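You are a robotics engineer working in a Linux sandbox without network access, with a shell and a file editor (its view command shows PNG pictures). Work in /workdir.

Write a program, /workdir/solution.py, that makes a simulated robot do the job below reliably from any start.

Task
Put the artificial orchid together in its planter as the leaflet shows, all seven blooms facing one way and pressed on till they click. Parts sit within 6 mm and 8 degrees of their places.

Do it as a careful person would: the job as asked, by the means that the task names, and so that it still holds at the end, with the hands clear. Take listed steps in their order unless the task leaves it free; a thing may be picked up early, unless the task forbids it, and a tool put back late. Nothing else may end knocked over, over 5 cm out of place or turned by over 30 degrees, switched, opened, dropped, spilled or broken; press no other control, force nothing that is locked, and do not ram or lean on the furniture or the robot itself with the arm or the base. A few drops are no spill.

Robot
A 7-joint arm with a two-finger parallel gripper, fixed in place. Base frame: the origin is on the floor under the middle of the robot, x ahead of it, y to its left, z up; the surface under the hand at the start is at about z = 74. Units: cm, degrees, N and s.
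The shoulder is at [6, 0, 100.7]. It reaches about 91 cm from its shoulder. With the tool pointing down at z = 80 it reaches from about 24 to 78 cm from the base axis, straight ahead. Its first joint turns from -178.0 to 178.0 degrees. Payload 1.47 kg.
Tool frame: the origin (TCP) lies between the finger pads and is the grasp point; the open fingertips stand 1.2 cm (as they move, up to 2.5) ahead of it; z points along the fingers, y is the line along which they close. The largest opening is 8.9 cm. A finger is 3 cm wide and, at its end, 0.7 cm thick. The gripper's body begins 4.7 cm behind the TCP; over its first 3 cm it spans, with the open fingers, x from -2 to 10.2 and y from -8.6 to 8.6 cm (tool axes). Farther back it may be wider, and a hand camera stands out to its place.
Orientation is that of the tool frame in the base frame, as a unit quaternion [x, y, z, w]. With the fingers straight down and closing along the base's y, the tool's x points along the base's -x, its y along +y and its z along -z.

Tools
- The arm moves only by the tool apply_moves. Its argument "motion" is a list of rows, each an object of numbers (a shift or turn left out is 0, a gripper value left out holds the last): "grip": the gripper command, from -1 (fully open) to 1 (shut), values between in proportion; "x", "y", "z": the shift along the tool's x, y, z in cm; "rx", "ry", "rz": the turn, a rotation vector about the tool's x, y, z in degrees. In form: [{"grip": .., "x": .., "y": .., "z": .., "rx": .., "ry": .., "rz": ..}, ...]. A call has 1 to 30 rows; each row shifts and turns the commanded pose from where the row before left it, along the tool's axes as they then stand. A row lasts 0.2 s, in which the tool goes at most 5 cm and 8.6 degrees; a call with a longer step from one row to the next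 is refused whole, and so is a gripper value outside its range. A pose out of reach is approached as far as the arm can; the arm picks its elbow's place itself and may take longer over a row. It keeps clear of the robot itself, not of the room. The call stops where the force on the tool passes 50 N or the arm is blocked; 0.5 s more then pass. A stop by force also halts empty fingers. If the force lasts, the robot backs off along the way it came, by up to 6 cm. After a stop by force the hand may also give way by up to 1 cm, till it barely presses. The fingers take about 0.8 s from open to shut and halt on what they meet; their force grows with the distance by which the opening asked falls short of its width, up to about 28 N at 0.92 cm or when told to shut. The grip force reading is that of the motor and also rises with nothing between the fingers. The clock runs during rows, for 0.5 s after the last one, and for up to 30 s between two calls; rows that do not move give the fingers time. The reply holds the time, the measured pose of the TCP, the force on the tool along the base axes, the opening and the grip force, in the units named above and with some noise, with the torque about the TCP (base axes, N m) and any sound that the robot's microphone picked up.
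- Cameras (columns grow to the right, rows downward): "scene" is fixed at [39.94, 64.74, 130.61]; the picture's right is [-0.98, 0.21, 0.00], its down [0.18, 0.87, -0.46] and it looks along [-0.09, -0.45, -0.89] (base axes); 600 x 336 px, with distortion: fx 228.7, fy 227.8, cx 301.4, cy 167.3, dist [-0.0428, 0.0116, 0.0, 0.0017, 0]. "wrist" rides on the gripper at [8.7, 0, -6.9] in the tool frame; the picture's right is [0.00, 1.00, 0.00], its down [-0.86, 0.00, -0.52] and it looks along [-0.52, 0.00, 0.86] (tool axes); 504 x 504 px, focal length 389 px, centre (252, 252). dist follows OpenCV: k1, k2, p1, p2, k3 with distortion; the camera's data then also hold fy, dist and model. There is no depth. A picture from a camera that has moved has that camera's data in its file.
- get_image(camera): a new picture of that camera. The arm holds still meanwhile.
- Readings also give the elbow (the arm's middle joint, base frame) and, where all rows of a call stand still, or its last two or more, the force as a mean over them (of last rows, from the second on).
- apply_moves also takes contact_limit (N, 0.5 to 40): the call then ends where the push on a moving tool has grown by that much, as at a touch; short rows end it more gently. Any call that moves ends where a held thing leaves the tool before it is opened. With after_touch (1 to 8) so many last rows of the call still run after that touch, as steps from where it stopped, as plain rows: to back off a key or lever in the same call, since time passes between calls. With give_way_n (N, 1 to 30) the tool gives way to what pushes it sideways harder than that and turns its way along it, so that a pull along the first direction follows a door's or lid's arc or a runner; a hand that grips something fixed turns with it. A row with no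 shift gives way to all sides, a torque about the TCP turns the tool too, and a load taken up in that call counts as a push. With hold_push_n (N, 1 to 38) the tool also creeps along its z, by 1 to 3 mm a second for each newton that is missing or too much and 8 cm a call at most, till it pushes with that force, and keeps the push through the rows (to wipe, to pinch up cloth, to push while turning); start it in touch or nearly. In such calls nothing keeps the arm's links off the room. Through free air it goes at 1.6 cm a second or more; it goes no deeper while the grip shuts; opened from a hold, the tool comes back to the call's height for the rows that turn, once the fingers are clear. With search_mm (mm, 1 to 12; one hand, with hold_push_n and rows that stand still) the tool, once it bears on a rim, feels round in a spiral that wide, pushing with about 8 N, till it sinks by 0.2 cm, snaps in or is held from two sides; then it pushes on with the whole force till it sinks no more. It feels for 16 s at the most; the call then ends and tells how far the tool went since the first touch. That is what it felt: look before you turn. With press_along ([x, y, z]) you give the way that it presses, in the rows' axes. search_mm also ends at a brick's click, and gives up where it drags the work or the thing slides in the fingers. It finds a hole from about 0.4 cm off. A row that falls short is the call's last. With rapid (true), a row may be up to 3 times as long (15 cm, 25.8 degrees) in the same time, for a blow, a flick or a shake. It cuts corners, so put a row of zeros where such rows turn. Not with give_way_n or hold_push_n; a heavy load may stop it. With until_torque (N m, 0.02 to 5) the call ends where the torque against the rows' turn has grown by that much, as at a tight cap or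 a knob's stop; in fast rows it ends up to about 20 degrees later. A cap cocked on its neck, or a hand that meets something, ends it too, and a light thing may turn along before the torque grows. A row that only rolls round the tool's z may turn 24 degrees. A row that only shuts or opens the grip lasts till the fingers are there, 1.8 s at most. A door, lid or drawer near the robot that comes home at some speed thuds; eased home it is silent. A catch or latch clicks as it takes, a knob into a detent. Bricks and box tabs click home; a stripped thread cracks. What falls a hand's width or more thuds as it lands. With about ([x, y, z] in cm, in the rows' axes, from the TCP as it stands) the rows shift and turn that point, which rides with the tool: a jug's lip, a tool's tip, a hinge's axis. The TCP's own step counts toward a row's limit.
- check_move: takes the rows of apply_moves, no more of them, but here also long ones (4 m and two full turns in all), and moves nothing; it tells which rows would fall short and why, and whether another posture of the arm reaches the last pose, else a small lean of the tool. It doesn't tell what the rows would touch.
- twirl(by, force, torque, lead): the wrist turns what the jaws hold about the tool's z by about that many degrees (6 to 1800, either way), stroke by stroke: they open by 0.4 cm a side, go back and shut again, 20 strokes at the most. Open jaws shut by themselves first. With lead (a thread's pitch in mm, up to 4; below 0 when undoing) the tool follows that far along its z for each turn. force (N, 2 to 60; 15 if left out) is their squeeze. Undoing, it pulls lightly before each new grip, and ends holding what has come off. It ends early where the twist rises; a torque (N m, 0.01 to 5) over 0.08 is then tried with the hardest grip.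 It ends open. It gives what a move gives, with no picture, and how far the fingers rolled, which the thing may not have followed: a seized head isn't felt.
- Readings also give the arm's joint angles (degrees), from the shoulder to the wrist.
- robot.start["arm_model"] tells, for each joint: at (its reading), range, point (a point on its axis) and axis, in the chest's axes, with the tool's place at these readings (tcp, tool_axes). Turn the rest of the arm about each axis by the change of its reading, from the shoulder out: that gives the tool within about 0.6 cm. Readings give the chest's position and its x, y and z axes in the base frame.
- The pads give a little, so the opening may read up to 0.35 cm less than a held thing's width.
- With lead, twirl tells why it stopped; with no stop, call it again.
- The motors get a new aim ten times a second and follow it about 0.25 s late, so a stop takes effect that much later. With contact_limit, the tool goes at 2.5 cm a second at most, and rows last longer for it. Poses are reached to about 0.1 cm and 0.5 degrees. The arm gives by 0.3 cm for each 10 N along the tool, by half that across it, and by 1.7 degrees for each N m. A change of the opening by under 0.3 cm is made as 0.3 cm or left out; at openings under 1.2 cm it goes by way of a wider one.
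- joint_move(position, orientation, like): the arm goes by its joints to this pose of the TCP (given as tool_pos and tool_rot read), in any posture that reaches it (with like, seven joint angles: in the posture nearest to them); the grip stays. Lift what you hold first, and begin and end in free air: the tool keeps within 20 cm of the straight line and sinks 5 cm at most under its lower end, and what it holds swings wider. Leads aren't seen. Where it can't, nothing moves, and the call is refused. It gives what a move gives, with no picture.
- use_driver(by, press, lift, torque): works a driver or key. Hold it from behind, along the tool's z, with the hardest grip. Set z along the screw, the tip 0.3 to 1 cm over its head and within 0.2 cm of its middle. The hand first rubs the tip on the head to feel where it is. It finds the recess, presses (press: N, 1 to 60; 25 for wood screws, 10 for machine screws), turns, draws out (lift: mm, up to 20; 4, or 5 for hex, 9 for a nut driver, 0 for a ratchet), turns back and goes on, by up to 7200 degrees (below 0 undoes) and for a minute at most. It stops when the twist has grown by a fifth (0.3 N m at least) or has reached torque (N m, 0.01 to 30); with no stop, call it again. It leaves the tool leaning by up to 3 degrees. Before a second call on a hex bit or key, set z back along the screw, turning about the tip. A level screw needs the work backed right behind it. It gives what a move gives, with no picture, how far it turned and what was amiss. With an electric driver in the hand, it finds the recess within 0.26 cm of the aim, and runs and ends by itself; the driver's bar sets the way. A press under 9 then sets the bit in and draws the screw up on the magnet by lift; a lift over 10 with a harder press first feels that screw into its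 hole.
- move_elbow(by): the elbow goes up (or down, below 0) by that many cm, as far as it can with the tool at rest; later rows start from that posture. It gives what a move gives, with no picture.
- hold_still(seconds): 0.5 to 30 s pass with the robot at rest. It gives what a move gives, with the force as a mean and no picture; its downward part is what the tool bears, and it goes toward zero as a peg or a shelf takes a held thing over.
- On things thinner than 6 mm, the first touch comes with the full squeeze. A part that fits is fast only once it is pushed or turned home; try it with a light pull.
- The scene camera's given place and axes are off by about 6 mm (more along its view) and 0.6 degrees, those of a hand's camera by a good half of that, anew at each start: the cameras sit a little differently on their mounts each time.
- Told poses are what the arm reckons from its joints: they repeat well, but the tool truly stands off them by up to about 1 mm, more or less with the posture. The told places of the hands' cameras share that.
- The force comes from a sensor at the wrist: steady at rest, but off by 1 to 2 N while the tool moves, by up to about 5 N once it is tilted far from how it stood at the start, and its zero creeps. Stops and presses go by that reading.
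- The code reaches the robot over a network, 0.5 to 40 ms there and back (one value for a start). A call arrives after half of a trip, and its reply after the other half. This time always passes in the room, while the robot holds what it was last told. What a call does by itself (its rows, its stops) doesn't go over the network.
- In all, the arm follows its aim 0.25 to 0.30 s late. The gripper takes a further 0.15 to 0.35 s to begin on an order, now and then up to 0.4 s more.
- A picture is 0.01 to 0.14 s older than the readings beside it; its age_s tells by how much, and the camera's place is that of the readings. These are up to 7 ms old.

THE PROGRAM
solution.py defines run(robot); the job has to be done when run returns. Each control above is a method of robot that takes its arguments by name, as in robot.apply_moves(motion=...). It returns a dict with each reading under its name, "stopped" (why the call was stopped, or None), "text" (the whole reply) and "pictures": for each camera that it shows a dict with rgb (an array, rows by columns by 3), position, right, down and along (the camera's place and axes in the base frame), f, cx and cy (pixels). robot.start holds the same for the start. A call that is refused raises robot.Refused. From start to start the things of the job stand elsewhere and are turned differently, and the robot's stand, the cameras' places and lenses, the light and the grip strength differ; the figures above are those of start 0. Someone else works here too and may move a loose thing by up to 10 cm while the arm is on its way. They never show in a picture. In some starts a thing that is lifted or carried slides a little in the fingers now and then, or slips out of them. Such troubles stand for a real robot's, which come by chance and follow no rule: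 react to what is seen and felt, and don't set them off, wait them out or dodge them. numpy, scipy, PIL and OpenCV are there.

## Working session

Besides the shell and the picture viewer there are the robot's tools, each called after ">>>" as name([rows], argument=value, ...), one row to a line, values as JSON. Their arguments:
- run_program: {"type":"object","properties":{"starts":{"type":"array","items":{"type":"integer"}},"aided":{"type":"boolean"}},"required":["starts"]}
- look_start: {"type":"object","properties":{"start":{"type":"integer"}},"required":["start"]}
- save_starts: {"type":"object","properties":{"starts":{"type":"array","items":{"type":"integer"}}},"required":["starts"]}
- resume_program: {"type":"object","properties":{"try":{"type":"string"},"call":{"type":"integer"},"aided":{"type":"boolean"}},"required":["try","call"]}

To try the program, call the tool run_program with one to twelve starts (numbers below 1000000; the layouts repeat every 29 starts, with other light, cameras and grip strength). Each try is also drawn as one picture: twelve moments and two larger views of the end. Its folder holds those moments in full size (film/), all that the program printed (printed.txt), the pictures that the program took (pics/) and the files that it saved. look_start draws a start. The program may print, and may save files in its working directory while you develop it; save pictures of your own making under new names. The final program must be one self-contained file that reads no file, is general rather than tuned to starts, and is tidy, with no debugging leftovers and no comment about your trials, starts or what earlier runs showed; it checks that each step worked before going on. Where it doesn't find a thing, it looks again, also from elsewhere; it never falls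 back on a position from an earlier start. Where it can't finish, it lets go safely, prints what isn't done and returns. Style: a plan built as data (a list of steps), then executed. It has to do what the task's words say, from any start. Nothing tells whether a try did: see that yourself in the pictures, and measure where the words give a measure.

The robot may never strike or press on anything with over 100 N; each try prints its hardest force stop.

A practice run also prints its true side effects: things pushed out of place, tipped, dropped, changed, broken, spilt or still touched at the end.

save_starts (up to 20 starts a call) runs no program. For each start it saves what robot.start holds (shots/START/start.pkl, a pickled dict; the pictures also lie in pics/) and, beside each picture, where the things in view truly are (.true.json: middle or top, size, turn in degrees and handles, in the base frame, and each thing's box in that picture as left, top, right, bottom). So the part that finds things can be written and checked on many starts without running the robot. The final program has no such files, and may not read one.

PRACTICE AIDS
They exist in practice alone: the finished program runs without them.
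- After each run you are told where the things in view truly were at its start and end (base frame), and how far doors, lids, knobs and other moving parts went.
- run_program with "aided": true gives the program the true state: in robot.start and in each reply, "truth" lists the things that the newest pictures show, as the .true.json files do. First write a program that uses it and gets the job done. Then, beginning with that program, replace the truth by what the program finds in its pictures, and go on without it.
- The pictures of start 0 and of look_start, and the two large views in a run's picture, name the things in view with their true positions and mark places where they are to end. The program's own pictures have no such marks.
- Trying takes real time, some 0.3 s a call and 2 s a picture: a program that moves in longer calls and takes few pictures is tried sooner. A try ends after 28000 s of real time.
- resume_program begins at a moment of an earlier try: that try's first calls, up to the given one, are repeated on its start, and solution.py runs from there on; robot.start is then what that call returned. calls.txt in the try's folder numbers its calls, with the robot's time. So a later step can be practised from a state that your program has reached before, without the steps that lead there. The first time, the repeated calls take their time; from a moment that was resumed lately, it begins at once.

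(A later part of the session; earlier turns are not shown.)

```bash
cd /workdir && ls && ls prog && wc -l prog/* && python tmp/sum.py 050 b | cut -c1-220 | head -120
```

```text
mk.sh
mkd.sh
pics
prog
runs
shots
solution.py
src
start0
tmp
a_geometry.py
b_arm.py
c_shapes.py
d1_planning.py
d2_grasps.py
e_vision.py
f_control.py
g_bench.py
h_job.py
   133 prog/a_geometry.py
   143 prog/b_arm.py
   289 prog/c_shapes.py
   144 prog/d1_planning.py
   222 prog/d2_grasps.py
   487 prog/e_vision.py
    66 prog/f_control.py
   315 prog/g_bench.py
   459 prog/h_job.py
  2258 total
== 050_start100
179 long leaf faces0 28/64>moss c152: w1.06 t-2.19 f23s(0.01 none) S(0.07 -0.10 4°) <#33 long leaf (0.34, 222)>
370 short leaf collar0 57/44>room c356: w1.35 t0.04
822 bloom cap0 2/1>tall spike c53: <#99 bloom rack ((0.44, 16), (0.88, 17), 25)> <#99 bloom ((0.2, 96), (0.28, 96), 30)> !the bloom is not where it was@845
1095.5  END cpu 142 14
== 050_start101
185 long leaf faces20 17/75>leaf rack c339: w1.04 t-2.32 f23s(0.0 none) S(0.16 -0.00 2°)
425 short leaf collar0 13/75>leaf rack c351: w1.4 t-0.11 S(0.04 0.01 0°)
1056.4  END cpu 113 14
== 050_start102
310 short leaf faces0 28/66>moss c130: w1.03 R R t-2.33 f25s(0.05 none) S(0.08 -0.02 3°)
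388 short leaf collar0 50/57>room c359: w1.37 t0.15
529 short spike stem0 28/30>moss c108: w0.6 t-2.8 f12s(-2.4) S(0.44 0.38 1°)
655 bloom cap0 2/2>short spike c24: w1.44 {the held thing left the tool; the commanded pose is now the } !the bloom slipped out of the hand@677
733 bloom petals0 2/2>room c586: w4.63 t-0.05
817 bloom petals0 26/70>room c722: w4.39 t0.06
908 bloom cap0 29/60>bloom rack c246: R R R R R R R R R R R w1.44 t-0.2 S(0.06 0.11 0°)
1182 bloom cap0 2/2>tall spike c55: !the bloom is not where it was@1193
1228 bloom cap0 2/2>tall spike c54: w1.44 t-0.21 t-0.84 {snap} S(0.12 2.45 2°)
1352 bloom cap0 0/2>tall spike c21: !the bloom is not where it was@1364
1459.3  END cpu 232 14
== 050_start103
941.3  END cpu 125 14
== 050_start104
212 long leaf collar0 58/49>room c411: w1.36 t0.02
1023.6  END cpu 126 14
== 050_start105
216 long leaf faces0 41/63>leaf rack c270: R R R R R R R w1.0 t-0.62 S(0.13 0.04 1°)
926.0  END cpu 119 14
== 050_start106
928.6  END cpu 103 14
== 050_start107
209 long leaf faces-20 42/63>moss c342: !the fingers met something beside the long leaf@228
271 long leaf faces-20 27/64>moss c356: w1.04 t-0.1 S(0.10 -0.02 1°)
342 short leaf faces0 45/72>moss c144: w1.0 {stopped in row 6: the held thing left the tool; the commande} !the short leaf slipped out of the hand@357
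460 short leaf collar0 65/40>room c527: w1.36 t0.04
862 tall spike stem0 61/60>moss c244: w0.6 R R t-2.25 f17s(-0.01 none) t-2.24 f17s(0.0 none) t-2.25 f17s(-2.38) S(0.41 -0.24 0°)
1222.6  END cpu 128 14
== 050_start108
58 moss sides0 0/0>planter c26: <#11 moss ((0.14, 192), (0.36, 192), 25)> !the moss is not where it was@84
 <#20 moss ((0.2, 672), (0.45, 719), 25)>
1073.4  END cpu 133 14
== 050_start109
1014.8  END cpu 111 14
== 050_start110
219 long leaf faces20 29/68>leaf rack c361: w0.99 t-2.25 f23s(-0.09 none) S(0.45 0.02 4°)
304 long leaf edges0 3/0>moss c48: w4.96 t-2.39 f24s(-0.28 none) S(0.35 0.07 2°) R R R R R R R R R R R
412 short leaf faces0 28/66>moss c125: w0.99 R R t-0.09 S(0.01 -0.03 0°)
1052 bloom cap0 4/1>tall spike c30: {stopped in row 1: the held thing left the tool; the commande} {the held thing left the tool; the commanded pose is now the } w1.44 t-0.28 {snap} S(0.04 0.07 0°)
1121.9  END cpu 161 14
== 050_start121
203 long leaf peg0 13/13>room c523: w0.81 t-0.38
275 long leaf collar0 46/61>room c365: w1.36 R R t-0.33
345 long leaf faces0 10/66>moss c114: w0.99 R R R R t-0.77 S(0.04 -0.01 0°)
490 short leaf collar0 44/58>room c371: w1.36 t-0.01
554 short leaf faces0 11/67>leaf rack c181: w0.99 !the short leaf slipped out of the hand@597
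 <#70 leaf rack ((0.1, 446), (0.19, 464), 25)>
1235.2  END cpu 178 14
```

```bash
cd /workdir && cat prog/a_geometry.py prog/b_arm.py
```

```text
"""Puts the artificial orchid together in its planter. Lengths are in cm, angles in degrees, forces in N."""
import contextlib
import copy
import functools
import heapq
import itertools
import math
import re

import cv2
import numpy as np
from scipy import ndimage
from scipy.interpolate import CubicSpline
from scipy.spatial import ConvexHull, cKDTree
from scipy.spatial.transform import Rotation

X, Y, Z = np.eye(3)
TABLE = 74.0


class Trouble(Exception):
    """A step did not work out."""


# ---------------------------------------------------------------- geometry
def sin(degrees):
    return np.sin(np.radians(degrees))


def cos(degrees):
    return np.cos(np.radians(degrees))


def length(v):
    return np.linalg.norm(v, axis=-1)


def unit(v):
    v = np.asarray(v, float)
    return v / (length(v)[..., None] + 1e-12)


def dots(a, b):
    return np.einsum('...i,...i->...', a, b)


def angle(a, b):
    return np.degrees(np.arccos(np.clip(dots(unit(a), unit(b)), -1, 1)))


def pose(R, p):
    T = np.eye(4)
    T[:3, :3], T[:3, 3] = R, p
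    return T


def shift(*p):
    return pose(np.eye(3), p[0] if len(p) == 1 else p)


def turn(axis, degrees):
    return pose(Rotation.from_rotvec(unit(axis) * degrees, degrees=True).as_matrix(), 0)


def upright(x, y, z, yaw):
    return shift(x, y, z) @ turn(Z, yaw)


def frame(z, y, p):
    """The pose at p whose z axis is z and whose y axis is nearest to y."""
    z = unit(z)
    y = unit(y - np.dot(y, z) * z)
    return pose(np.column_stack([np.cross(y, z), y, z]), p)


def inverse(T):
    return pose(T[:3, :3].T, -T[:3, :3].T @ T[:3, 3])


def rigid(T):
    """The pose, cleared of rounding errors."""
    return pose(Rotation.from_matrix(T[:3, :3]).as_matrix(), T[:3, 3])


def nudge(v):
    """The pose given by a shift and a rotation vector."""
    return pose(Rotation.from_rotvec(v[3:6], degrees=True).as_matrix(), v[:3])


def offset(A, B):
    """Shift and rotation vector from pose A to pose B, in A's axes."""
    D = inverse(A) @ B
    return np.r_[D[:3, 3], Rotation.from_matrix(D[:3, :3]).as_rotvec(degrees=True)]


def apart(A, B):
    """Distance and angle between two poses."""
    v = offset(A, B)
    return length(v[:3]), length(v[3:])


def between(A, B, count):
    """Poses in equal steps from A, which is left out, to B."""
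    v = offset(A, B)
    return [A @ nudge(v * (i + 1) / count) for i in range(count)]


def apply(T, points):
    """Points carried by one pose or by each of an array of poses."""
    return points @ np.swapaxes(T[..., :3, :3], -1, -2) + (T[:3, 3] if T.ndim == 2 else T[..., None, :3, 3])


def yaw_of(T):
    return math.degrees(math.atan2(T[1, 0], T[0, 0]))


def grid(*axes):
    return np.array(list(itertools.product(*axes)), float)


def thin_out(points, cell):
    return points[np.unique(np.floor(points / cell), axis=0, return_index=True)[1]]


def spread_out(points, count):
    """So many of the points, as far from each other as can be."""
    chosen, gap = [], length(points - points.mean(0))
    for _ in range(min(count, len(points))):
        chosen.append(points[gap.argmax()])
        gap = np.minimum(gap if len(chosen) > 1 else np.inf, length(points - chosen[-1]))
    return np.array(chosen)


# ---------------------------------------------------------------- the arm and the hand
SHOULDER = np.array([6.0, 0.0, 100.7])
LINKS = [(0, 0, 0), (0, -90, 0), (0, 90, 29.3), (5.25, 90, 0), (7.75, 90, 34.25), (0, 90, 0), (7.6, -90, 24.7)]
LIMITS = np.array([[-175, 175], [-116, 118], [-175, 175], [-3, 181], [-175, 175], [-95, 178], [-175, 175.0]])
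ARM_BALLS = np.array([  # link, centre in its frame, radius
    (1, 0, 0, 7, 5.5), (1, 0, -8, 8, 4.5), (1, 0, -15, 7, 5), (1, 0, -15, 0, 5), (2, 0, 0, -8, 5), (2, 3, 0, -2, 5.8),
    (3, 0, 0, 0, 5.8), (3, 0, 0, 7, 5), (3, 7, -6, 7, 4.5), (3, 7.75, -12, 3, 5), (4, 0, 0, -17, 4.4),
    (4, 0, 0, -11, 4.4), (4, 0, 5, -6, 4.2), (4, 0, 5, 0, 4.5), (4, 0, 0, -5, 4.2), (5, 0, 0, 0, 4.5),
    (6, 0, 0, -26.5, 4.4), (6, 0, 0, -22, 4.4), (6, 0, 0, -18, 4.2)])
BASE_BALLS = np.array([(6, 0, z, 6) for z in (78, 85, 92, 100)], float)
OPEN = 8.8


def link_frames(q):
    """Frames (n, 7, 4, 4) of the seven links for joint angles (n, 7); the last is the tool's."""
    q = np.radians(np.atleast_2d(q))
    q[:, 3] = np.pi - q[:, 3]
    T = np.tile(shift(SHOULDER), (len(q), 1, 1))
    frames = []
    for i, (a, alpha, d) in enumerate(LINKS):
        ca, sa, c, s = cos(alpha), sin(alpha), np.cos(q[:, i]), np.sin(q[:, i])
        A = np.zeros_like(T)
        A[:, 0, 0], A[:, 0, 1], A[:, 0, 3] = c, -s, a
        A[:, 1, 0], A[:, 1, 1], A[:, 1, 2], A[:, 1, 3] = s * ca, c * ca, -sa, -sa * d
        A[:, 2, 0], A[:, 2, 1], A[:, 2, 2], A[:, 2, 3] = s * sa, c * sa, ca, ca * d
        A[:, 3, 3] = 1
        T = T @ A
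        frames.append(T)
    return np.stack(frames, 1)


def tool_at(q):
    return link_frames(q)[0, 6]


def jacobian(frames):
    """How the tool shifts (m) and turns (rad) with each joint (rad)."""
    axes = frames[:, :, :3, 2] * np.array([1, 1, 1, -1, 1, 1, 1])[:, None]
    arms = (frames[:, 6:, :3, 3] - frames[:, :, :3, 3]) / 100
    return np.concatenate([np.cross(axes, arms), axes], 2).transpose(0, 2, 1)


def follow(q, way, step=2.0):
    """Postures (steps, n, 7) that the arm passes from each of q as the tool shifts along the vector way."""
    count = max(1, math.ceil(length(way) / step))
    passed = [np.atleast_2d(q)]
    start = link_frames(q)[:, 6]
    for i in range(1, count + 1):
        q = passed[-1]
        for _ in range(2):
            frames = link_frames(q)
            J, T = jacobian(frames), frames[:, 6]
            twist = np.cross(T[:, :3, :3], start[:, :3, :3], axis=1).sum(2) / 2
            miss = np.c_[(start[:, :3, 3] + way * i / count - T[:, :3, 3]) / 100, twist]
            Jt = J.transpose(0, 2, 1)
            q = q + np.degrees(Jt @ np.linalg.solve(J @ Jt + 1e-5 * np.eye(6), miss[..., None]))[..., 0]
        passed.append(q)
    return np.array(passed)


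def postures(T, step=6.0):
    """All joint angles within the limits that put the tool at T, with the last joint on a grid."""
    q7 = np.radians(np.arange(-171, 171.1, step))
    x6 = np.outer(np.cos(q7), T[:3, 0]) - np.outer(np.sin(q7), T[:3, 1])
    z6 = np.cross(x6, T[:3, 2])
    reach = T[:3, 3] - 24.7 * T[:3, 2] - 7.6 * x6 - SHOULDER
    upper, fore = math.hypot(29.3, 5.25), math.hypot(34.25, 7.75)
    cos_elbow = (upper ** 2 + fore ** 2 - length(reach) ** 2) / (2 * upper * fore)
    q4 = np.arccos(np.clip(cos_elbow, -1, 1)) - math.atan2(5.25, 29.3) - math.atan2(7.75, 34.25)
    # In the arm's plane (out, up) the wrist lies towards w, and the forearm's axis points along f.
    f = np.stack([np.sin(q4), -np.cos(q4)], 1)
    w = unit(np.array([5.25, 29.3]) + 34.25 * f + 7.75 * np.stack([np.cos(q4), np.sin(q4)], 1))
    f_along, f_across = dots(f, w), f[:, 0] * w[:, 1] - f[:, 1] * w[:, 0]
    u = unit(reach)
    side = z6 - dots(z6, u)[:, None] * u
    # The plane swivels about u till the forearm's axis is square to the sixth joint's.
    cos_swivel = -f_along * dots(z6, u) / (f_across * length(side) + 1e-12)
    ok = (np.abs(cos_elbow) < 1) & (np.abs(cos_swivel) <= 1)
    q7, x6, z6, q4, w, u, side, cos_swivel, f_along, f_across = (
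        a[ok] for a in (q7, x6, z6, q4, w, u, unit(side), cos_swivel, f_along, f_across))
    found = []
    for sign in (1, -1):
        v = cos_swivel[:, None] * side + sign * np.sqrt(1 - cos_swivel ** 2)[:, None] * np.cross(u, side)
        x3, z3 = w[:, :1] * u + w[:, 1:] * v, w[:, 1:] * u - w[:, :1] * v
        z5 = f_along[:, None] * u + f_across[:, None] * v
        x4 = np.cos(q4)[:, None] * x3 + np.sin(q4)[:, None] * z3
        x5 = np.cross(z5, z6)
        q5 = np.arctan2(dots(np.cross(x4, x5), z5), dots(x4, x5))
        q6 = np.arctan2(dots(np.cross(x5, x6), z6), dots(x5, x6))
        for flip in (1, -1):
            q1 = np.arctan2(flip * z3[:, 1], flip * z3[:, 0])
            q2 = flip * np.arccos(np.clip(z3[:, 2], -1, 1))
            x2 = np.stack([np.cos(q1) * np.cos(q2), np.sin(q1) * np.cos(q2), -np.sin(q2)], 1)
            q3 = np.arctan2(dots(np.cross(x2, x3), z3), dots(x2, x3))
            found.append(np.degrees(np.stack([q1, q2, q3, np.pi - q4, q5, q6, q7], 1)))
    q = np.concatenate(found)
    return q[limit_room(q) > 0]


def stretch(tools):
    """The least distance from shoulder to wrist for each of the tool poses."""
    way = tools[:, :3, 3] - 24.7 * tools[:, :3, 2] - SHOULDER
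    return np.hypot(dots(way, tools[:, :3, 2]), length(np.cross(way, tools[:, :3, 2])) - 7.6)


def limit_room(q):
    return np.minimum(q - LIMITS[:, 0], LIMITS[:, 1] - q).min(-1)


def awkwardness(q):
    """A cost for postures that are twisted, have a low elbow, or are near a joint's limit or a singularity."""
    frames = link_frames(q)
    ease = np.linalg.svd(jacobian(frames) * np.array([1, 1, 1, .3, .3, .3])[:, None], compute_uv=False)[:, -1]
    twist = np.maximum(0, np.abs(np.atleast_2d(q)[:, [2, 4]]) - (50, 80)).sum(1)
    return (4 * np.maximum(0, 124 - frames[:, 3, 2, 3]) + 4 * np.maximum(0, 20 - limit_room(q))
            + 3000 * np.maximum(0, 0.05 - ease) + twist)


def fingertip(width):
    """How far the fingertips stand ahead of the TCP."""
    return math.sqrt(5.5 ** 2 - (width / 2 - 0.9) ** 2) - 2.99


@functools.lru_cache(None)
def hand_balls(width, fine=False):
    """Balls (x, y, z, radius) that fill the hand, in the tool frame."""
    if fine:
        finger = [grid(np.linspace(-1.15, 1.15, 6), [0.35], np.linspace(-3.65, -0.35, 8), [0.35]),
                  grid(np.linspace(-1.35, 1.35, 7), [0.15, 0.55], [-0.15], [0.15]),
                  grid([-0.45, 0.45], [1.0], np.linspace(-3.7, -1.45, 4), [0.52])]
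    else:
        finger = [grid([-0.8, 0.8], [0.5], [-0.7, -2.0, -3.2], [1.05])]
    finger += [grid([-0.65, 0.65], [0.95], [-4.6], [0.98]), grid([-0.6, 0.6], [1.8], [-5.4], [1.0]), [(0, 0.6, -6.2, 1)]]
    finger = np.concatenate(finger) + (0, width / 2, fingertip(width), 0)
    knuckle = grid([-0.6, 0.6], [0], [0]) + np.array([(0, 0.1, 5.45), (0, 1.0, 4.9), (0, 1.8, 4.5), (0, 0.95, 3.3)])[:, None]
    swung = shift(0, 3.5, -9.2) @ turn(X, -math.degrees(math.asin((width / 2 - 0.9) / 5.5)))
    finger = np.r_[finger, np.insert(apply(swung, knuckle.reshape(-1, 3)), 3, 0.88, 1)]
    body = [grid([0], [-3, 0, 3], [-7], [2.6]), grid([-1, 1], [-4.1, 4.1], [-5.7], [1.1]), grid([0], [-1.8, 1.8], [-10.5], [3.7]),
            [(0, 0, -14, 4.4), (-4, 0, -9.6, 2.3), (-4, 0, -11, 2.3)],
            [(9.2, 0, -8.2, 2.3), (7, 0, -9.9, 1.4), (5, 0, -11.4, 1.4)]]
    return np.concatenate([finger, finger * (1, -1, 1, 1)] + body)
```

```bash
cd /workdir && cat prog/c_shapes.py prog/d1_planning.py
```

```text
# ---------------------------------------------------------------- the things
class Block:
    """A thing made of boxes, each a pose and half sizes, with marks: edges where it shows light against dark."""

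    def __init__(self, *boxes, marks=(), coloured=()):
        self.boxes, self.coloured = [(T, np.array(half, float)) for T, half in boxes], coloured
        self.marks = np.concatenate(marks) if marks else None
        self.pieces = [apply(T, grid([-1, 1], [-1, 1], [-1, 1]) * half) for T, half in self.boxes]
        self.middle, self.hull = self.pieces[0].mean(0), np.concatenate(self.pieces)
        self.painted = self.pieces[:1]  # only the first box shows the colours

    def distance(self, points):
        least = np.full(len(points), np.inf)
        for T, half in self.boxes:
            out = np.abs((points - T[:3, 3]) @ T[:3, :3]) - half
            least = np.minimum(least, length(np.maximum(out, 0)) + np.minimum(out.max(1), 0))
        return least

    def crosses(self, eye, points):
        """Which of the lines from the eye to the points pass through the thing."""
        crossed = np.zeros(len(points), bool)
        for T, half in self.boxes:
            origin, way = (eye - T[:3, 3]) @ T[:3, :3], (points - eye) @ T[:3, :3] + 1e-9
            a, b = (-half - origin) / way, (half - origin) / way
            enter, leave = np.minimum(a, b).max(1), np.maximum(a, b).min(1)
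            crossed |= (enter < leave) & (leave > 0) & (enter < 1 - 0.1 / length(way))
        return crossed

    def skin(self):
        return skin_of(self.pieces, 0.5)


class Part:
    """A thing made of convex pieces, each an array of corners, listed by colour with the main colour first."""

    def __init__(self, **coloured):
        self.coloured, self.colour = coloured, next(iter(coloured))
        self.pieces = self.painted = sum(coloured.values(), [])
        self.skin = skin_of(self.pieces, 0.2)
        self.tree = cKDTree(self.skin)
        self.low, self.high = self.skin.min(0), self.skin.max(0)
        self.middle = self.skin.mean(0)
        self.hull = self.skin[ConvexHull(self.skin).vertices]
        self.spots = {colour: spread_out(skin_of(pieces, 0.4), 48) for colour, pieces in coloured.items()}

    def gaps(self):
        """The distance to the skin on a grid round the part."""
        axes = [np.arange(a - 6, b + 6.3, 0.3) for a, b in zip(self.low, self.high)]
        return self.tree.query(np.stack(np.meshgrid(*axes, indexing='ij'), -1), eps=0.2)[0]

    def distance(self, points):
        least = length(np.maximum(0, np.maximum(self.low - points, points - self.high)))
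        near = least < 6
        least[near] = ndimage.map_coordinates(self.gaps, (points[near] - self.low + 6).T / 0.3, order=1)
        near = least < 0.6
        least[near] = self.tree.query(points[near])[0]
        return least


def skin_of(pieces, cell):
    """Points spread over the surfaces of convex pieces."""
    points = []
    for piece in pieces:
        for corners in piece[ConvexHull(piece, qhull_options='QJ').simplices]:
            n = math.ceil(length(corners - np.roll(corners, 1, 0)).max() / cell * 1.3)
            a, b = np.triu_indices(n + 1)
            points.append(np.c_[a, b - a, n - b] / n @ corners)
    return thin_out(np.concatenate(points), cell)


def resting_up(shape, about):
    """The direction in a part's frame, near the given one, that points up when it lies on the table."""
    faces = ConvexHull(shape.hull - shape.middle).equations
    return -faces[np.argmax(faces[:, 3] - np.maximum(0, angle(-faces[:, :3], about) - 35)), :3]


def slab(half_x, half_y, height):
    """A box that hangs below its frame."""
    return shift(0, 0, -height / 2), (half_x, half_y, height / 2)


def border(half_x, half_y, T=np.eye(4), count=12, light_inside=True):
    """Marks round a rectangle: for each a point, a second along the edge and a third on the dark side."""
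    out = 1 if light_inside else -1
    marks = []
    for side in (1, -1):
        for across, along, a, b in ((X, Y, half_x, half_y), (Y, X, half_y, half_x)):
            spots = np.linspace(-1, 1, max(4, round(count * b / max(a, b))) + 2)[1:-1]
            marks += [side * a * across + spot * b * along + 0.05 * np.array([0 * X, along, out * side * across])
                      for spot in spots]
    return apply(T, np.array(marks))


def lathe(profile, at=(0, 0, 0), sides=16):
    """A round piece from its radii and heights."""
    around = np.arange(sides) * 360 / sides
    return np.concatenate([np.c_[r * cos(around), r * sin(around), np.full(sides, z)] for r, z in profile]) + at


def rod(a, b, radius):
    size = length(b - a)
    ends = [(0.7 * radius, -0.7 * radius), (radius, 0), (radius, size), (0.7 * radius, size + 0.7 * radius)]
    return apply(frame(b - a, Y, a), lathe(ends, sides=10))


PEG = 2.27
COLLAR = 0.67


def plug():
    """The square peg and the round collar of a leaf or spike. The frame's origin is the collar's foot."""
    return [grid([-0.4, 0.4], [-0.4, 0.4], [0, -PEG]), lathe([(COLLAR, 0), (COLLAR, 2.02), (0.5, 2.7)])]


def leaf(rib, widths, fold):
    """A leaf arching towards +x, from the control points of its midrib and its half widths."""
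    def curve(u):
        k = np.arange(5)
        return np.array([1, 4, 6, 4, 1]) * u[:, None] ** k * (1 - u[:, None]) ** (4 - k) @ np.insert(rib, 1, 0, 1)
    u = np.linspace(0, 1, 15)
    normal = np.cross(unit(curve(u + 1e-4) - curve(u - 1e-4)), Y)
    half = CubicSpline([0, .1, .25, .45, .65, .8, .92, 1], widths)(u)
    section = [(0, 0, 0.09), (0.5, 0.12, 0.1), (1, fold, 0.115)]
    part = Part(green=plug() + [
        np.array([curve(u)[j] + side * half[j] * out * Y + (half[j] * rise + face * thick) * normal[j]
                  for j in (i, i + 1) for out, rise, thick in section for face in (1, -1)])
        for i in range(len(u) - 1) for side in (1, -1)])
    part.rib, part.normals, part.halves, part.fold = curve(u), normal, half, fold
    return part


PIN_FOOT, PIN_TOP = 0.89, 1.78


def spike(stems, pins):
    """A flower spike arching towards +x. The first stem ends in the bud; pins stand on the given nodes."""
    stems = [np.insert(np.array(stem, float), 1, 0, 1) for stem in stems]
    nodes = np.insert(np.array(pins, float), 1, 0, 1)
    lines = [np.linspace(a, b, 2 + int(length(b - a) / 3)) for stem in stems for a, b in zip(stem, stem[1:])]
    pieces = plug() + [rod(a, b, 0.28) for line in lines for a, b in zip(line, line[1:])]
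    pieces.append(lathe([(0.66 * cos(a), 0.68 * sin(a)) for a in range(-75, 76, 30)], stems[0][-1], 10))
    for node in nodes:
        pieces += [lathe([(0.3, 0.1), (0.4, 0.45), (0.445, PIN_FOOT)], node, 12),
                   lathe([(0.19, PIN_FOOT), (0.19, PIN_TOP - 0.15), (0.1, PIN_TOP)], node, 10)]
    part = Part(green=pieces)
    part.stem, part.seats = stems[0], nodes + PIN_FOOT * Z
    return part


CAP = 0.7
PETALS = np.array([1.0, 0, 1.2])


def bloom():
    """A bloom facing +x. The frame's origin is the foot of its cap."""
    u = np.array([0, .15, .3, .45, .6, .75, .85, .93, 1])
    petals = []
    for lean, size, width, peak, blunt, depth, slope in [
            (0, 2.417, 0.838, 1.442, 0.755, 0.786, 0.109), (79.5, 2.426, 1.248, 1.351, 0.661, 0.841, 0.12),
            (143.2, 2.477, 0.725, 1.57, 0.742, 0.823, 0.094), (180, 1.3, 0.44, 1.2, 0.6, 0.95, 0.42)]:
        half = width * np.sin(np.pi * (0.985 * u + 0.005) ** peak) ** blunt
        flat = np.array([(depth + slope * r + face, side * h, r)
                         for r, h in zip(u * size, half) for side in (1, -1) for face in (0.025, -0.025)])
        petals += [apply(shift(1.2 * Z) @ turn(X, a), flat) for a in {lean % 360, -lean % 360}]
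    return Part(pink=petals, green=[lathe([(CAP, 0), (CAP, 1.75), (0.65, 1.86), (0.44, 2.0)], sides=24)])


STOCK = {'long leaf': 2, 'short leaf': 2, 'short spike': 1, 'tall spike': 1, 'bloom': 7}
SOCKETS = {'long leaf': [upright(6.6, 0, 0, 0), upright(-6.6, 0, 0, 180)],
           'short leaf': [upright(0, 1.4, 0, 90), upright(0, -1.4, 0, -90)],
           'spike': [upright(3, 0, 0, 0), upright(-3, 0, 0, 180)]}
LEAF_HOLES = [upright(x, -1.95, 0, 90) for x in (-11.1, -3.7, 3.7, 11.1)]
POSTS = [upright(x, y, 1.87, -90) for x, y in [(-6.8, -3), (0, -3), (6.8, -3), (-10.2, 3.8), (-3.4, 3.8), (3.4, 3.8),
                                               (10.2, 3.8)]]
RACKS = {'leaf rack': [(kind, T) for T in LEAF_HOLES for kind in ('long leaf', 'short leaf')],
         'spike rack': [('short spike', upright(10, -2.8, 0, 180)), ('tall spike', upright(-4, 2.8, 0, 0))],
         'bloom rack': [('bloom', T) for T in POSTS]}
HEIGHTS = {'planter': 7, 'moss': 4, 'leaf rack': 3, 'spike rack': 3, 'bloom rack': 1.2, 'leaflet': 0.5}
MOSS_HEIGHT = 1.43
RIM = border(10, 4.4, shift(0, 0, -MOSS_HEIGHT), 24)
BOARD = turn(Y, 30) @ shift(0, 0, 15) @ turn(Y, 90)

SHAPES = {
    'long leaf': leaf([(0.231, 2.4), (1.048, 4.186), (4.674, 6.966), (10.505, 5.053), (12.467, 3.566)],
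                      [0.704, 1.161, 1.83, 2.414, 2.367, 1.796, 1.01, 0.194], 0.347),
    'short leaf': leaf([(0.17, 2.4), (0.559, 4.18), (3.363, 7.141), (7.201, 5.014), (8.455, 3.617)],
                       [0.611, 0.962, 1.546, 2.036, 1.986, 1.49, 0.83, 0.204], 0.325),
    'short spike': spike([[(0, 2.5), (0, 9.65), (1, 11.63), (3, 12.64), (8.3, 12.65), (13.5, 10.94), (15.78, 9.5)]],
                         [(3, 12.64), (8.3, 12.65), (13.5, 10.94)]),
    'tall spike': spike([[(0, 2.5), (0, 16.65), (0.4, 18.87), (1.4, 20.27), (6.7, 20.47), (11.9, 18.16), (14.17, 16.41)],
                         [(0, 15.5), (-2.04, 17.46), (-4, 18.16)]],
                        [(-4, 18.16), (1.4, 20.27), (6.7, 20.47), (11.9, 18.16)]),
    'bloom': bloom(),
    'moss': Block(slab(8.5, 2.8, 4), coloured=['green'], marks=[
        border(half, half, T, 4, half > 0.5) for half in (0.712, 0.386) for T in sum(SOCKETS.values(), [])]),
    'planter': Block(slab(10, 4.4, 7), marks=[border(10, 4.4, count=24), border(8.58, 2.88, np.eye(4), 24, False)]),
    'leaf rack': Block(slab(13.5, 4.5, 3), marks=[border(13.5, 4.5, count=24)]
                       + [border(0.445, 0.445, T, 4, False) for T in LEAF_HOLES]),
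    'spike rack': Block(slab(12, 4.5, 3), marks=[border(12, 4.5, count=24)]),
    'bloom rack': Block(slab(13, 5.4, 1.2), marks=[border(13, 5.4, count=24)]),
    'leaflet': Block((BOARD @ shift(0, 0, 0.3), (15.2, 21.1, 0.3)), (shift(9.5, 0, -0.25), (9.5, 21.1, 0.25)),
                     (shift(15.5, 0, 10), (3.2, 13, 10)), coloured=['green', 'pink'], marks=[border(15, 21, BOARD, 30)]),
    'room': Block((shift(0, 0, TABLE - 50), (200, 200, 50)), (shift(-10.2, 17.1, 120), (3, 3, 50)),
                  (shift(-10.2, 17.1, 150), (12, 12, 9))),
}


def finger_boxes(width):
    """The fingers as the hand's camera sees them."""
    tip, half = fingertip(width), width / 2
    return Block(*[box for side in (1, -1) for box in (
        (shift(0, side * (half + 0.45), tip - 1.9), (1.62, 0.5, 2.02)),
        (shift(0, side * (half + 1.0), tip - 2.6), (1.2, 0.7, 1.7)),
        (shift(0, side * (half + 2.1), tip - 6), (1.8, 2.2, 2.4)))])


class Thing:
    def __init__(self, kind, T, shape=None):
        self.kind, self.shape, self.T = kind, shape or SHAPES[kind], T
        self.seat, self.score, self.examined, self.failures = None, 0, False, 0
        self.missed = []  # the grasps that have failed on it

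    @property
    def sort(self):
        return self.kind.split()[-1]

    @property
    def base(self):
        return self.seat and self.seat.base

    @property
    def place(self):
        return self.T[:3, 3]

    @property
    def marks(self):
        """A block's marks. The moss in the planter also has those of the planter's rim."""
        return np.r_[self.shape.marks, RIM] if self.kind == 'moss' and self.seat else self.shape.marks

    def at(self, T):
        """A copy at another pose."""
        moved = copy.copy(self)
        moved.T = T
        return moved

    def away(self, T):
        """By how much its farthest point would move if it took pose T."""
        return length(apply(T, self.shape.hull) - apply(self.T, self.shape.hull)).max()

    def distance(self, points):
        return self.shape.distance(self.local(points))

    def local(self, points):
        return (points - self.T[:3, 3]) @ self.T[:3, :3]

    @property
    def middle(self):
        return apply(self.T, self.shape.middle)

    @property
    def nominal(self):
        """The pose that it would have if it stood quite true on its seat or on the table."""
        if isinstance(self.shape, Part):
            return self.seat.T if self.seat else self.T
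        z = self.base.nominal[2, 3] + self.seat.local[2, 3] if self.seat else TABLE + HEIGHTS[self.kind]
        return upright(*self.place[:2], z, yaw_of(self.T))

    @property
    def berth(self):
        """The extra room to be given to a part that hangs over the table's edge."""
        return 1.5 if self.kind in STOCK and apply(self.T, self.shape.hull)[:, 2].min() < TABLE - 0.8 else 0

    @property
    def sits_true(self):
        distance, twist = apart(self.T, self.nominal)
        return distance < 0.6 and twist < 9


class Seat:
    """A place for a part on another thing."""

    def __init__(self, base, local):
        self.base, self.local = base, local

    @property
    def T(self):
        return self.base.T @ self.local
# ---------------------------------------------------------------- keeping clear
FAR = 6.0


def ball_room(things, centres, radii):
    """The least gap, up to FAR, between the things and each set of balls; centres is (sets, balls, 3)."""
    least = np.full(len(centres), FAR)
    middles = centres.mean(1)
    sizes = (length(centres - middles[:, None]) + radii).max(1, initial=0)
    for thing in things:
        berth = thing.berth
        near = thing.distance(middles) - sizes - berth < least
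        gaps = thing.distance(centres[near].reshape(-1, 3)).reshape(-1, len(radii)) - radii - berth
        least[near] = np.minimum(least[near], gaps.min(1))
    return least


def hand_room(things, tools, width):
    """The least gap between the things and the hand at each of the tool poses."""
    balls = np.r_[hand_balls(round(width, 1), True), ARM_BALLS[-3:, 1:]]
    finger = balls[:, 3] < 0.6
    return np.minimum(*(ball_room(things, apply(tools, group[:, :3]), group[:, 3])
                        for group in (balls[finger], balls[~finger])))


def arm_centres(frames):
    links = frames[:, ARM_BALLS[:, 0].astype(int)]
    return np.einsum('nkij,kj->nki', links[..., :3, :3], ARM_BALLS[:, 1:4]) + links[..., :3, 3]


class Space:
    """The free space for the arm with the hand at one opening, perhaps holding a part."""

    def __init__(self, things, width, load=None):
        self.things, self.hand = list(things), hand_balls(round(width, 1))
        if load is not None:
            self.hand = np.r_[self.hand, np.insert(thin_out(load, 1.0), 3, 0.5, 1)]

    def arm_room(self, q):
        """The least gap between the arm's links and the things, or the robot itself."""
        frames = link_frames(q)
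        arm, radii = arm_centres(frames), ARM_BALLS[:, 4]
        hand = apply(frames[:, 6], self.hand[:, :3])
        base = np.broadcast_to(BASE_BALLS[:, :3], (len(arm), len(BASE_BALLS), 3))
        inner, inner_radii = np.concatenate([base, arm[:, :12]], 1), np.r_[BASE_BALLS[:, 3], radii[:12]]
        to_hand = length(hand[:, :, None] - inner[:, None]) - self.hand[:, 3:] - inner_radii
        to_wrist = length(arm[:, 11:, None] - inner[:, None, :9]) - radii[11:, None] - inner_radii[:9]
        own = np.minimum(to_hand.min((1, 2)), to_wrist.min((1, 2)))
        return np.minimum(ball_room(self.things, arm[:, :-3], radii[:-3]), np.where(own < 1, own - 1, 99))

    def tool_room(self, tools):
        balls = np.r_[self.hand, ARM_BALLS[-3:, 1:]]
        return ball_room(self.things, apply(np.asarray(tools), balls[:, :3]), balls[:, 3])

    def room(self, q):
        return np.minimum(self.arm_room(q), self.tool_room(link_frames(q)[:, 6]))

    def stances(self, T, near, ways=(), keep=6, step=6.0, travel_weight=1.0):
        """The best clear postures for tool pose T, with costs; the tool can go on by each shift in ways."""
        q = postures(T, step)
        if len(q):
            q = q[limit_room(q) > 4]
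        if not len(q):
            return q, np.zeros(0)
        cost = awkwardness(q) + travel_weight * travel(q, near)
        order = np.argsort(cost)[:40]
        q, cost = q[order], cost[order]
        ok = self.arm_room(q) > 1.5
        end = q
        for way in ways:
            passed = follow(end, way)
            end = passed[-1]
            ok &= (limit_room(passed).min(0) > 4) & (self.arm_room(end) > 1.0)
            ok &= np.abs(np.diff(passed, axis=0)).max((0, 2)) < 12
            cost = cost + awkwardness(end)
        order = np.flatnonzero(ok)[np.argsort(cost[ok])][:keep]
        return q[order], cost[order]

    def route(self, start, goal, gap):
        """Postures that lead from start to goal in straight joint moves, or None.

        They keep the gap to all things, except near the ends, from where the room has to grow.
        """
        ends = np.array([start, goal])
        end_tools, end_room = link_frames(ends)[:, 6], self.room(ends)
        steepest, corners = angle(end_tools[:, :3, 2], -Z).max() + 35, np.array([3 * X, -3 * X, 3 * Y, -3 * Y])

        def clear(a, b):
            q = a + np.linspace(0, 1, 2 + int(np.abs(b - a).sum() / 4))[:, None] * (b - a)
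            tools = link_frames(q)[:, 6]
            away = length(apply(tools, corners)[:, None] - apply(end_tools, corners)).max(-1)
            need = np.minimum(gap, (np.minimum(0.2 * gap * end_room, end_room - 0.1) + 0.04 * gap * away).min(1))
            return angle(tools[:, :3, 2], -Z).max() < steepest and all(
                (self.room(q[part]) >= need[part]).all() for part in (np.s_[::5], np.s_[:]))

        if clear(start, goal):
            return [goal]
        stops = np.array([stop for q, T in zip(ends, end_tools)
                          for way in (Z, unit(Z - T[:3, 2]), -T[:3, 2], unit(Z + unit((SHOULDER - T[:3, 3]) * (1, 1, 0))))
                          for stop in follow(q, 32 * way, 4)[[1, 2, 4, 6, 8], 0]])
        random, nodes, verdicts = np.random.default_rng(0), ends, {}
        for spread in (0, 15, 25, 50, 80):
            mix, (a, b) = random.random((100, 1)), stops[random.integers(len(stops), size=(2, 100))]
            extra = a * mix + b * (1 - mix) + random.normal(0, spread, a.shape) if spread else stops
            extra = extra[(limit_room(extra) > 4) & (angle(link_frames(extra)[:, 6, :3, 2], -Z) < steepest)]
            extra = extra[self.room(extra) > 0.8 * gap]
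            nodes = np.r_[nodes, extra[np.argsort(awkwardness(extra))][:24 if spread else 40]]
            path = lazy_search(nodes, clear, verdicts)
            if path:
                return path
        return None


def travel(a, b):
    """A cost for going from one posture to another."""
    change = np.abs(np.asarray(a) - b)
    return 0.7 * change.max(-1) + 0.1 * change.sum(-1)


def lazy_search(nodes, clear, verdicts, patience=200):
    """The cheapest chain from node 0 to node 1; links are tested only when they are about to be used."""
    cost = travel(nodes[:, None], nodes[None]) + 25
    queue, done, tests = [(0, 0, [0])], set(), 0
    while queue and tests < patience:
        _, spent, chain = heapq.heappop(queue)
        here = chain[-1]
        if here in done:
            continue
        if len(chain) > 1:
            link = tuple(sorted(chain[-2:]))
            if link not in verdicts:
                verdicts[link] = clear(*nodes[list(link)])
                tests += 1
            if not verdicts[link]:
                continue
        if here == 1:
            return list(nodes[chain[1:]])
        done.add(here)
        for i in set(range(len(nodes))) - done:
            total = spent + cost[here, i]
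            heapq.heappush(queue, (total + (cost[i, 1] if i != 1 else 0), total, chain + [i]))
    return None
```

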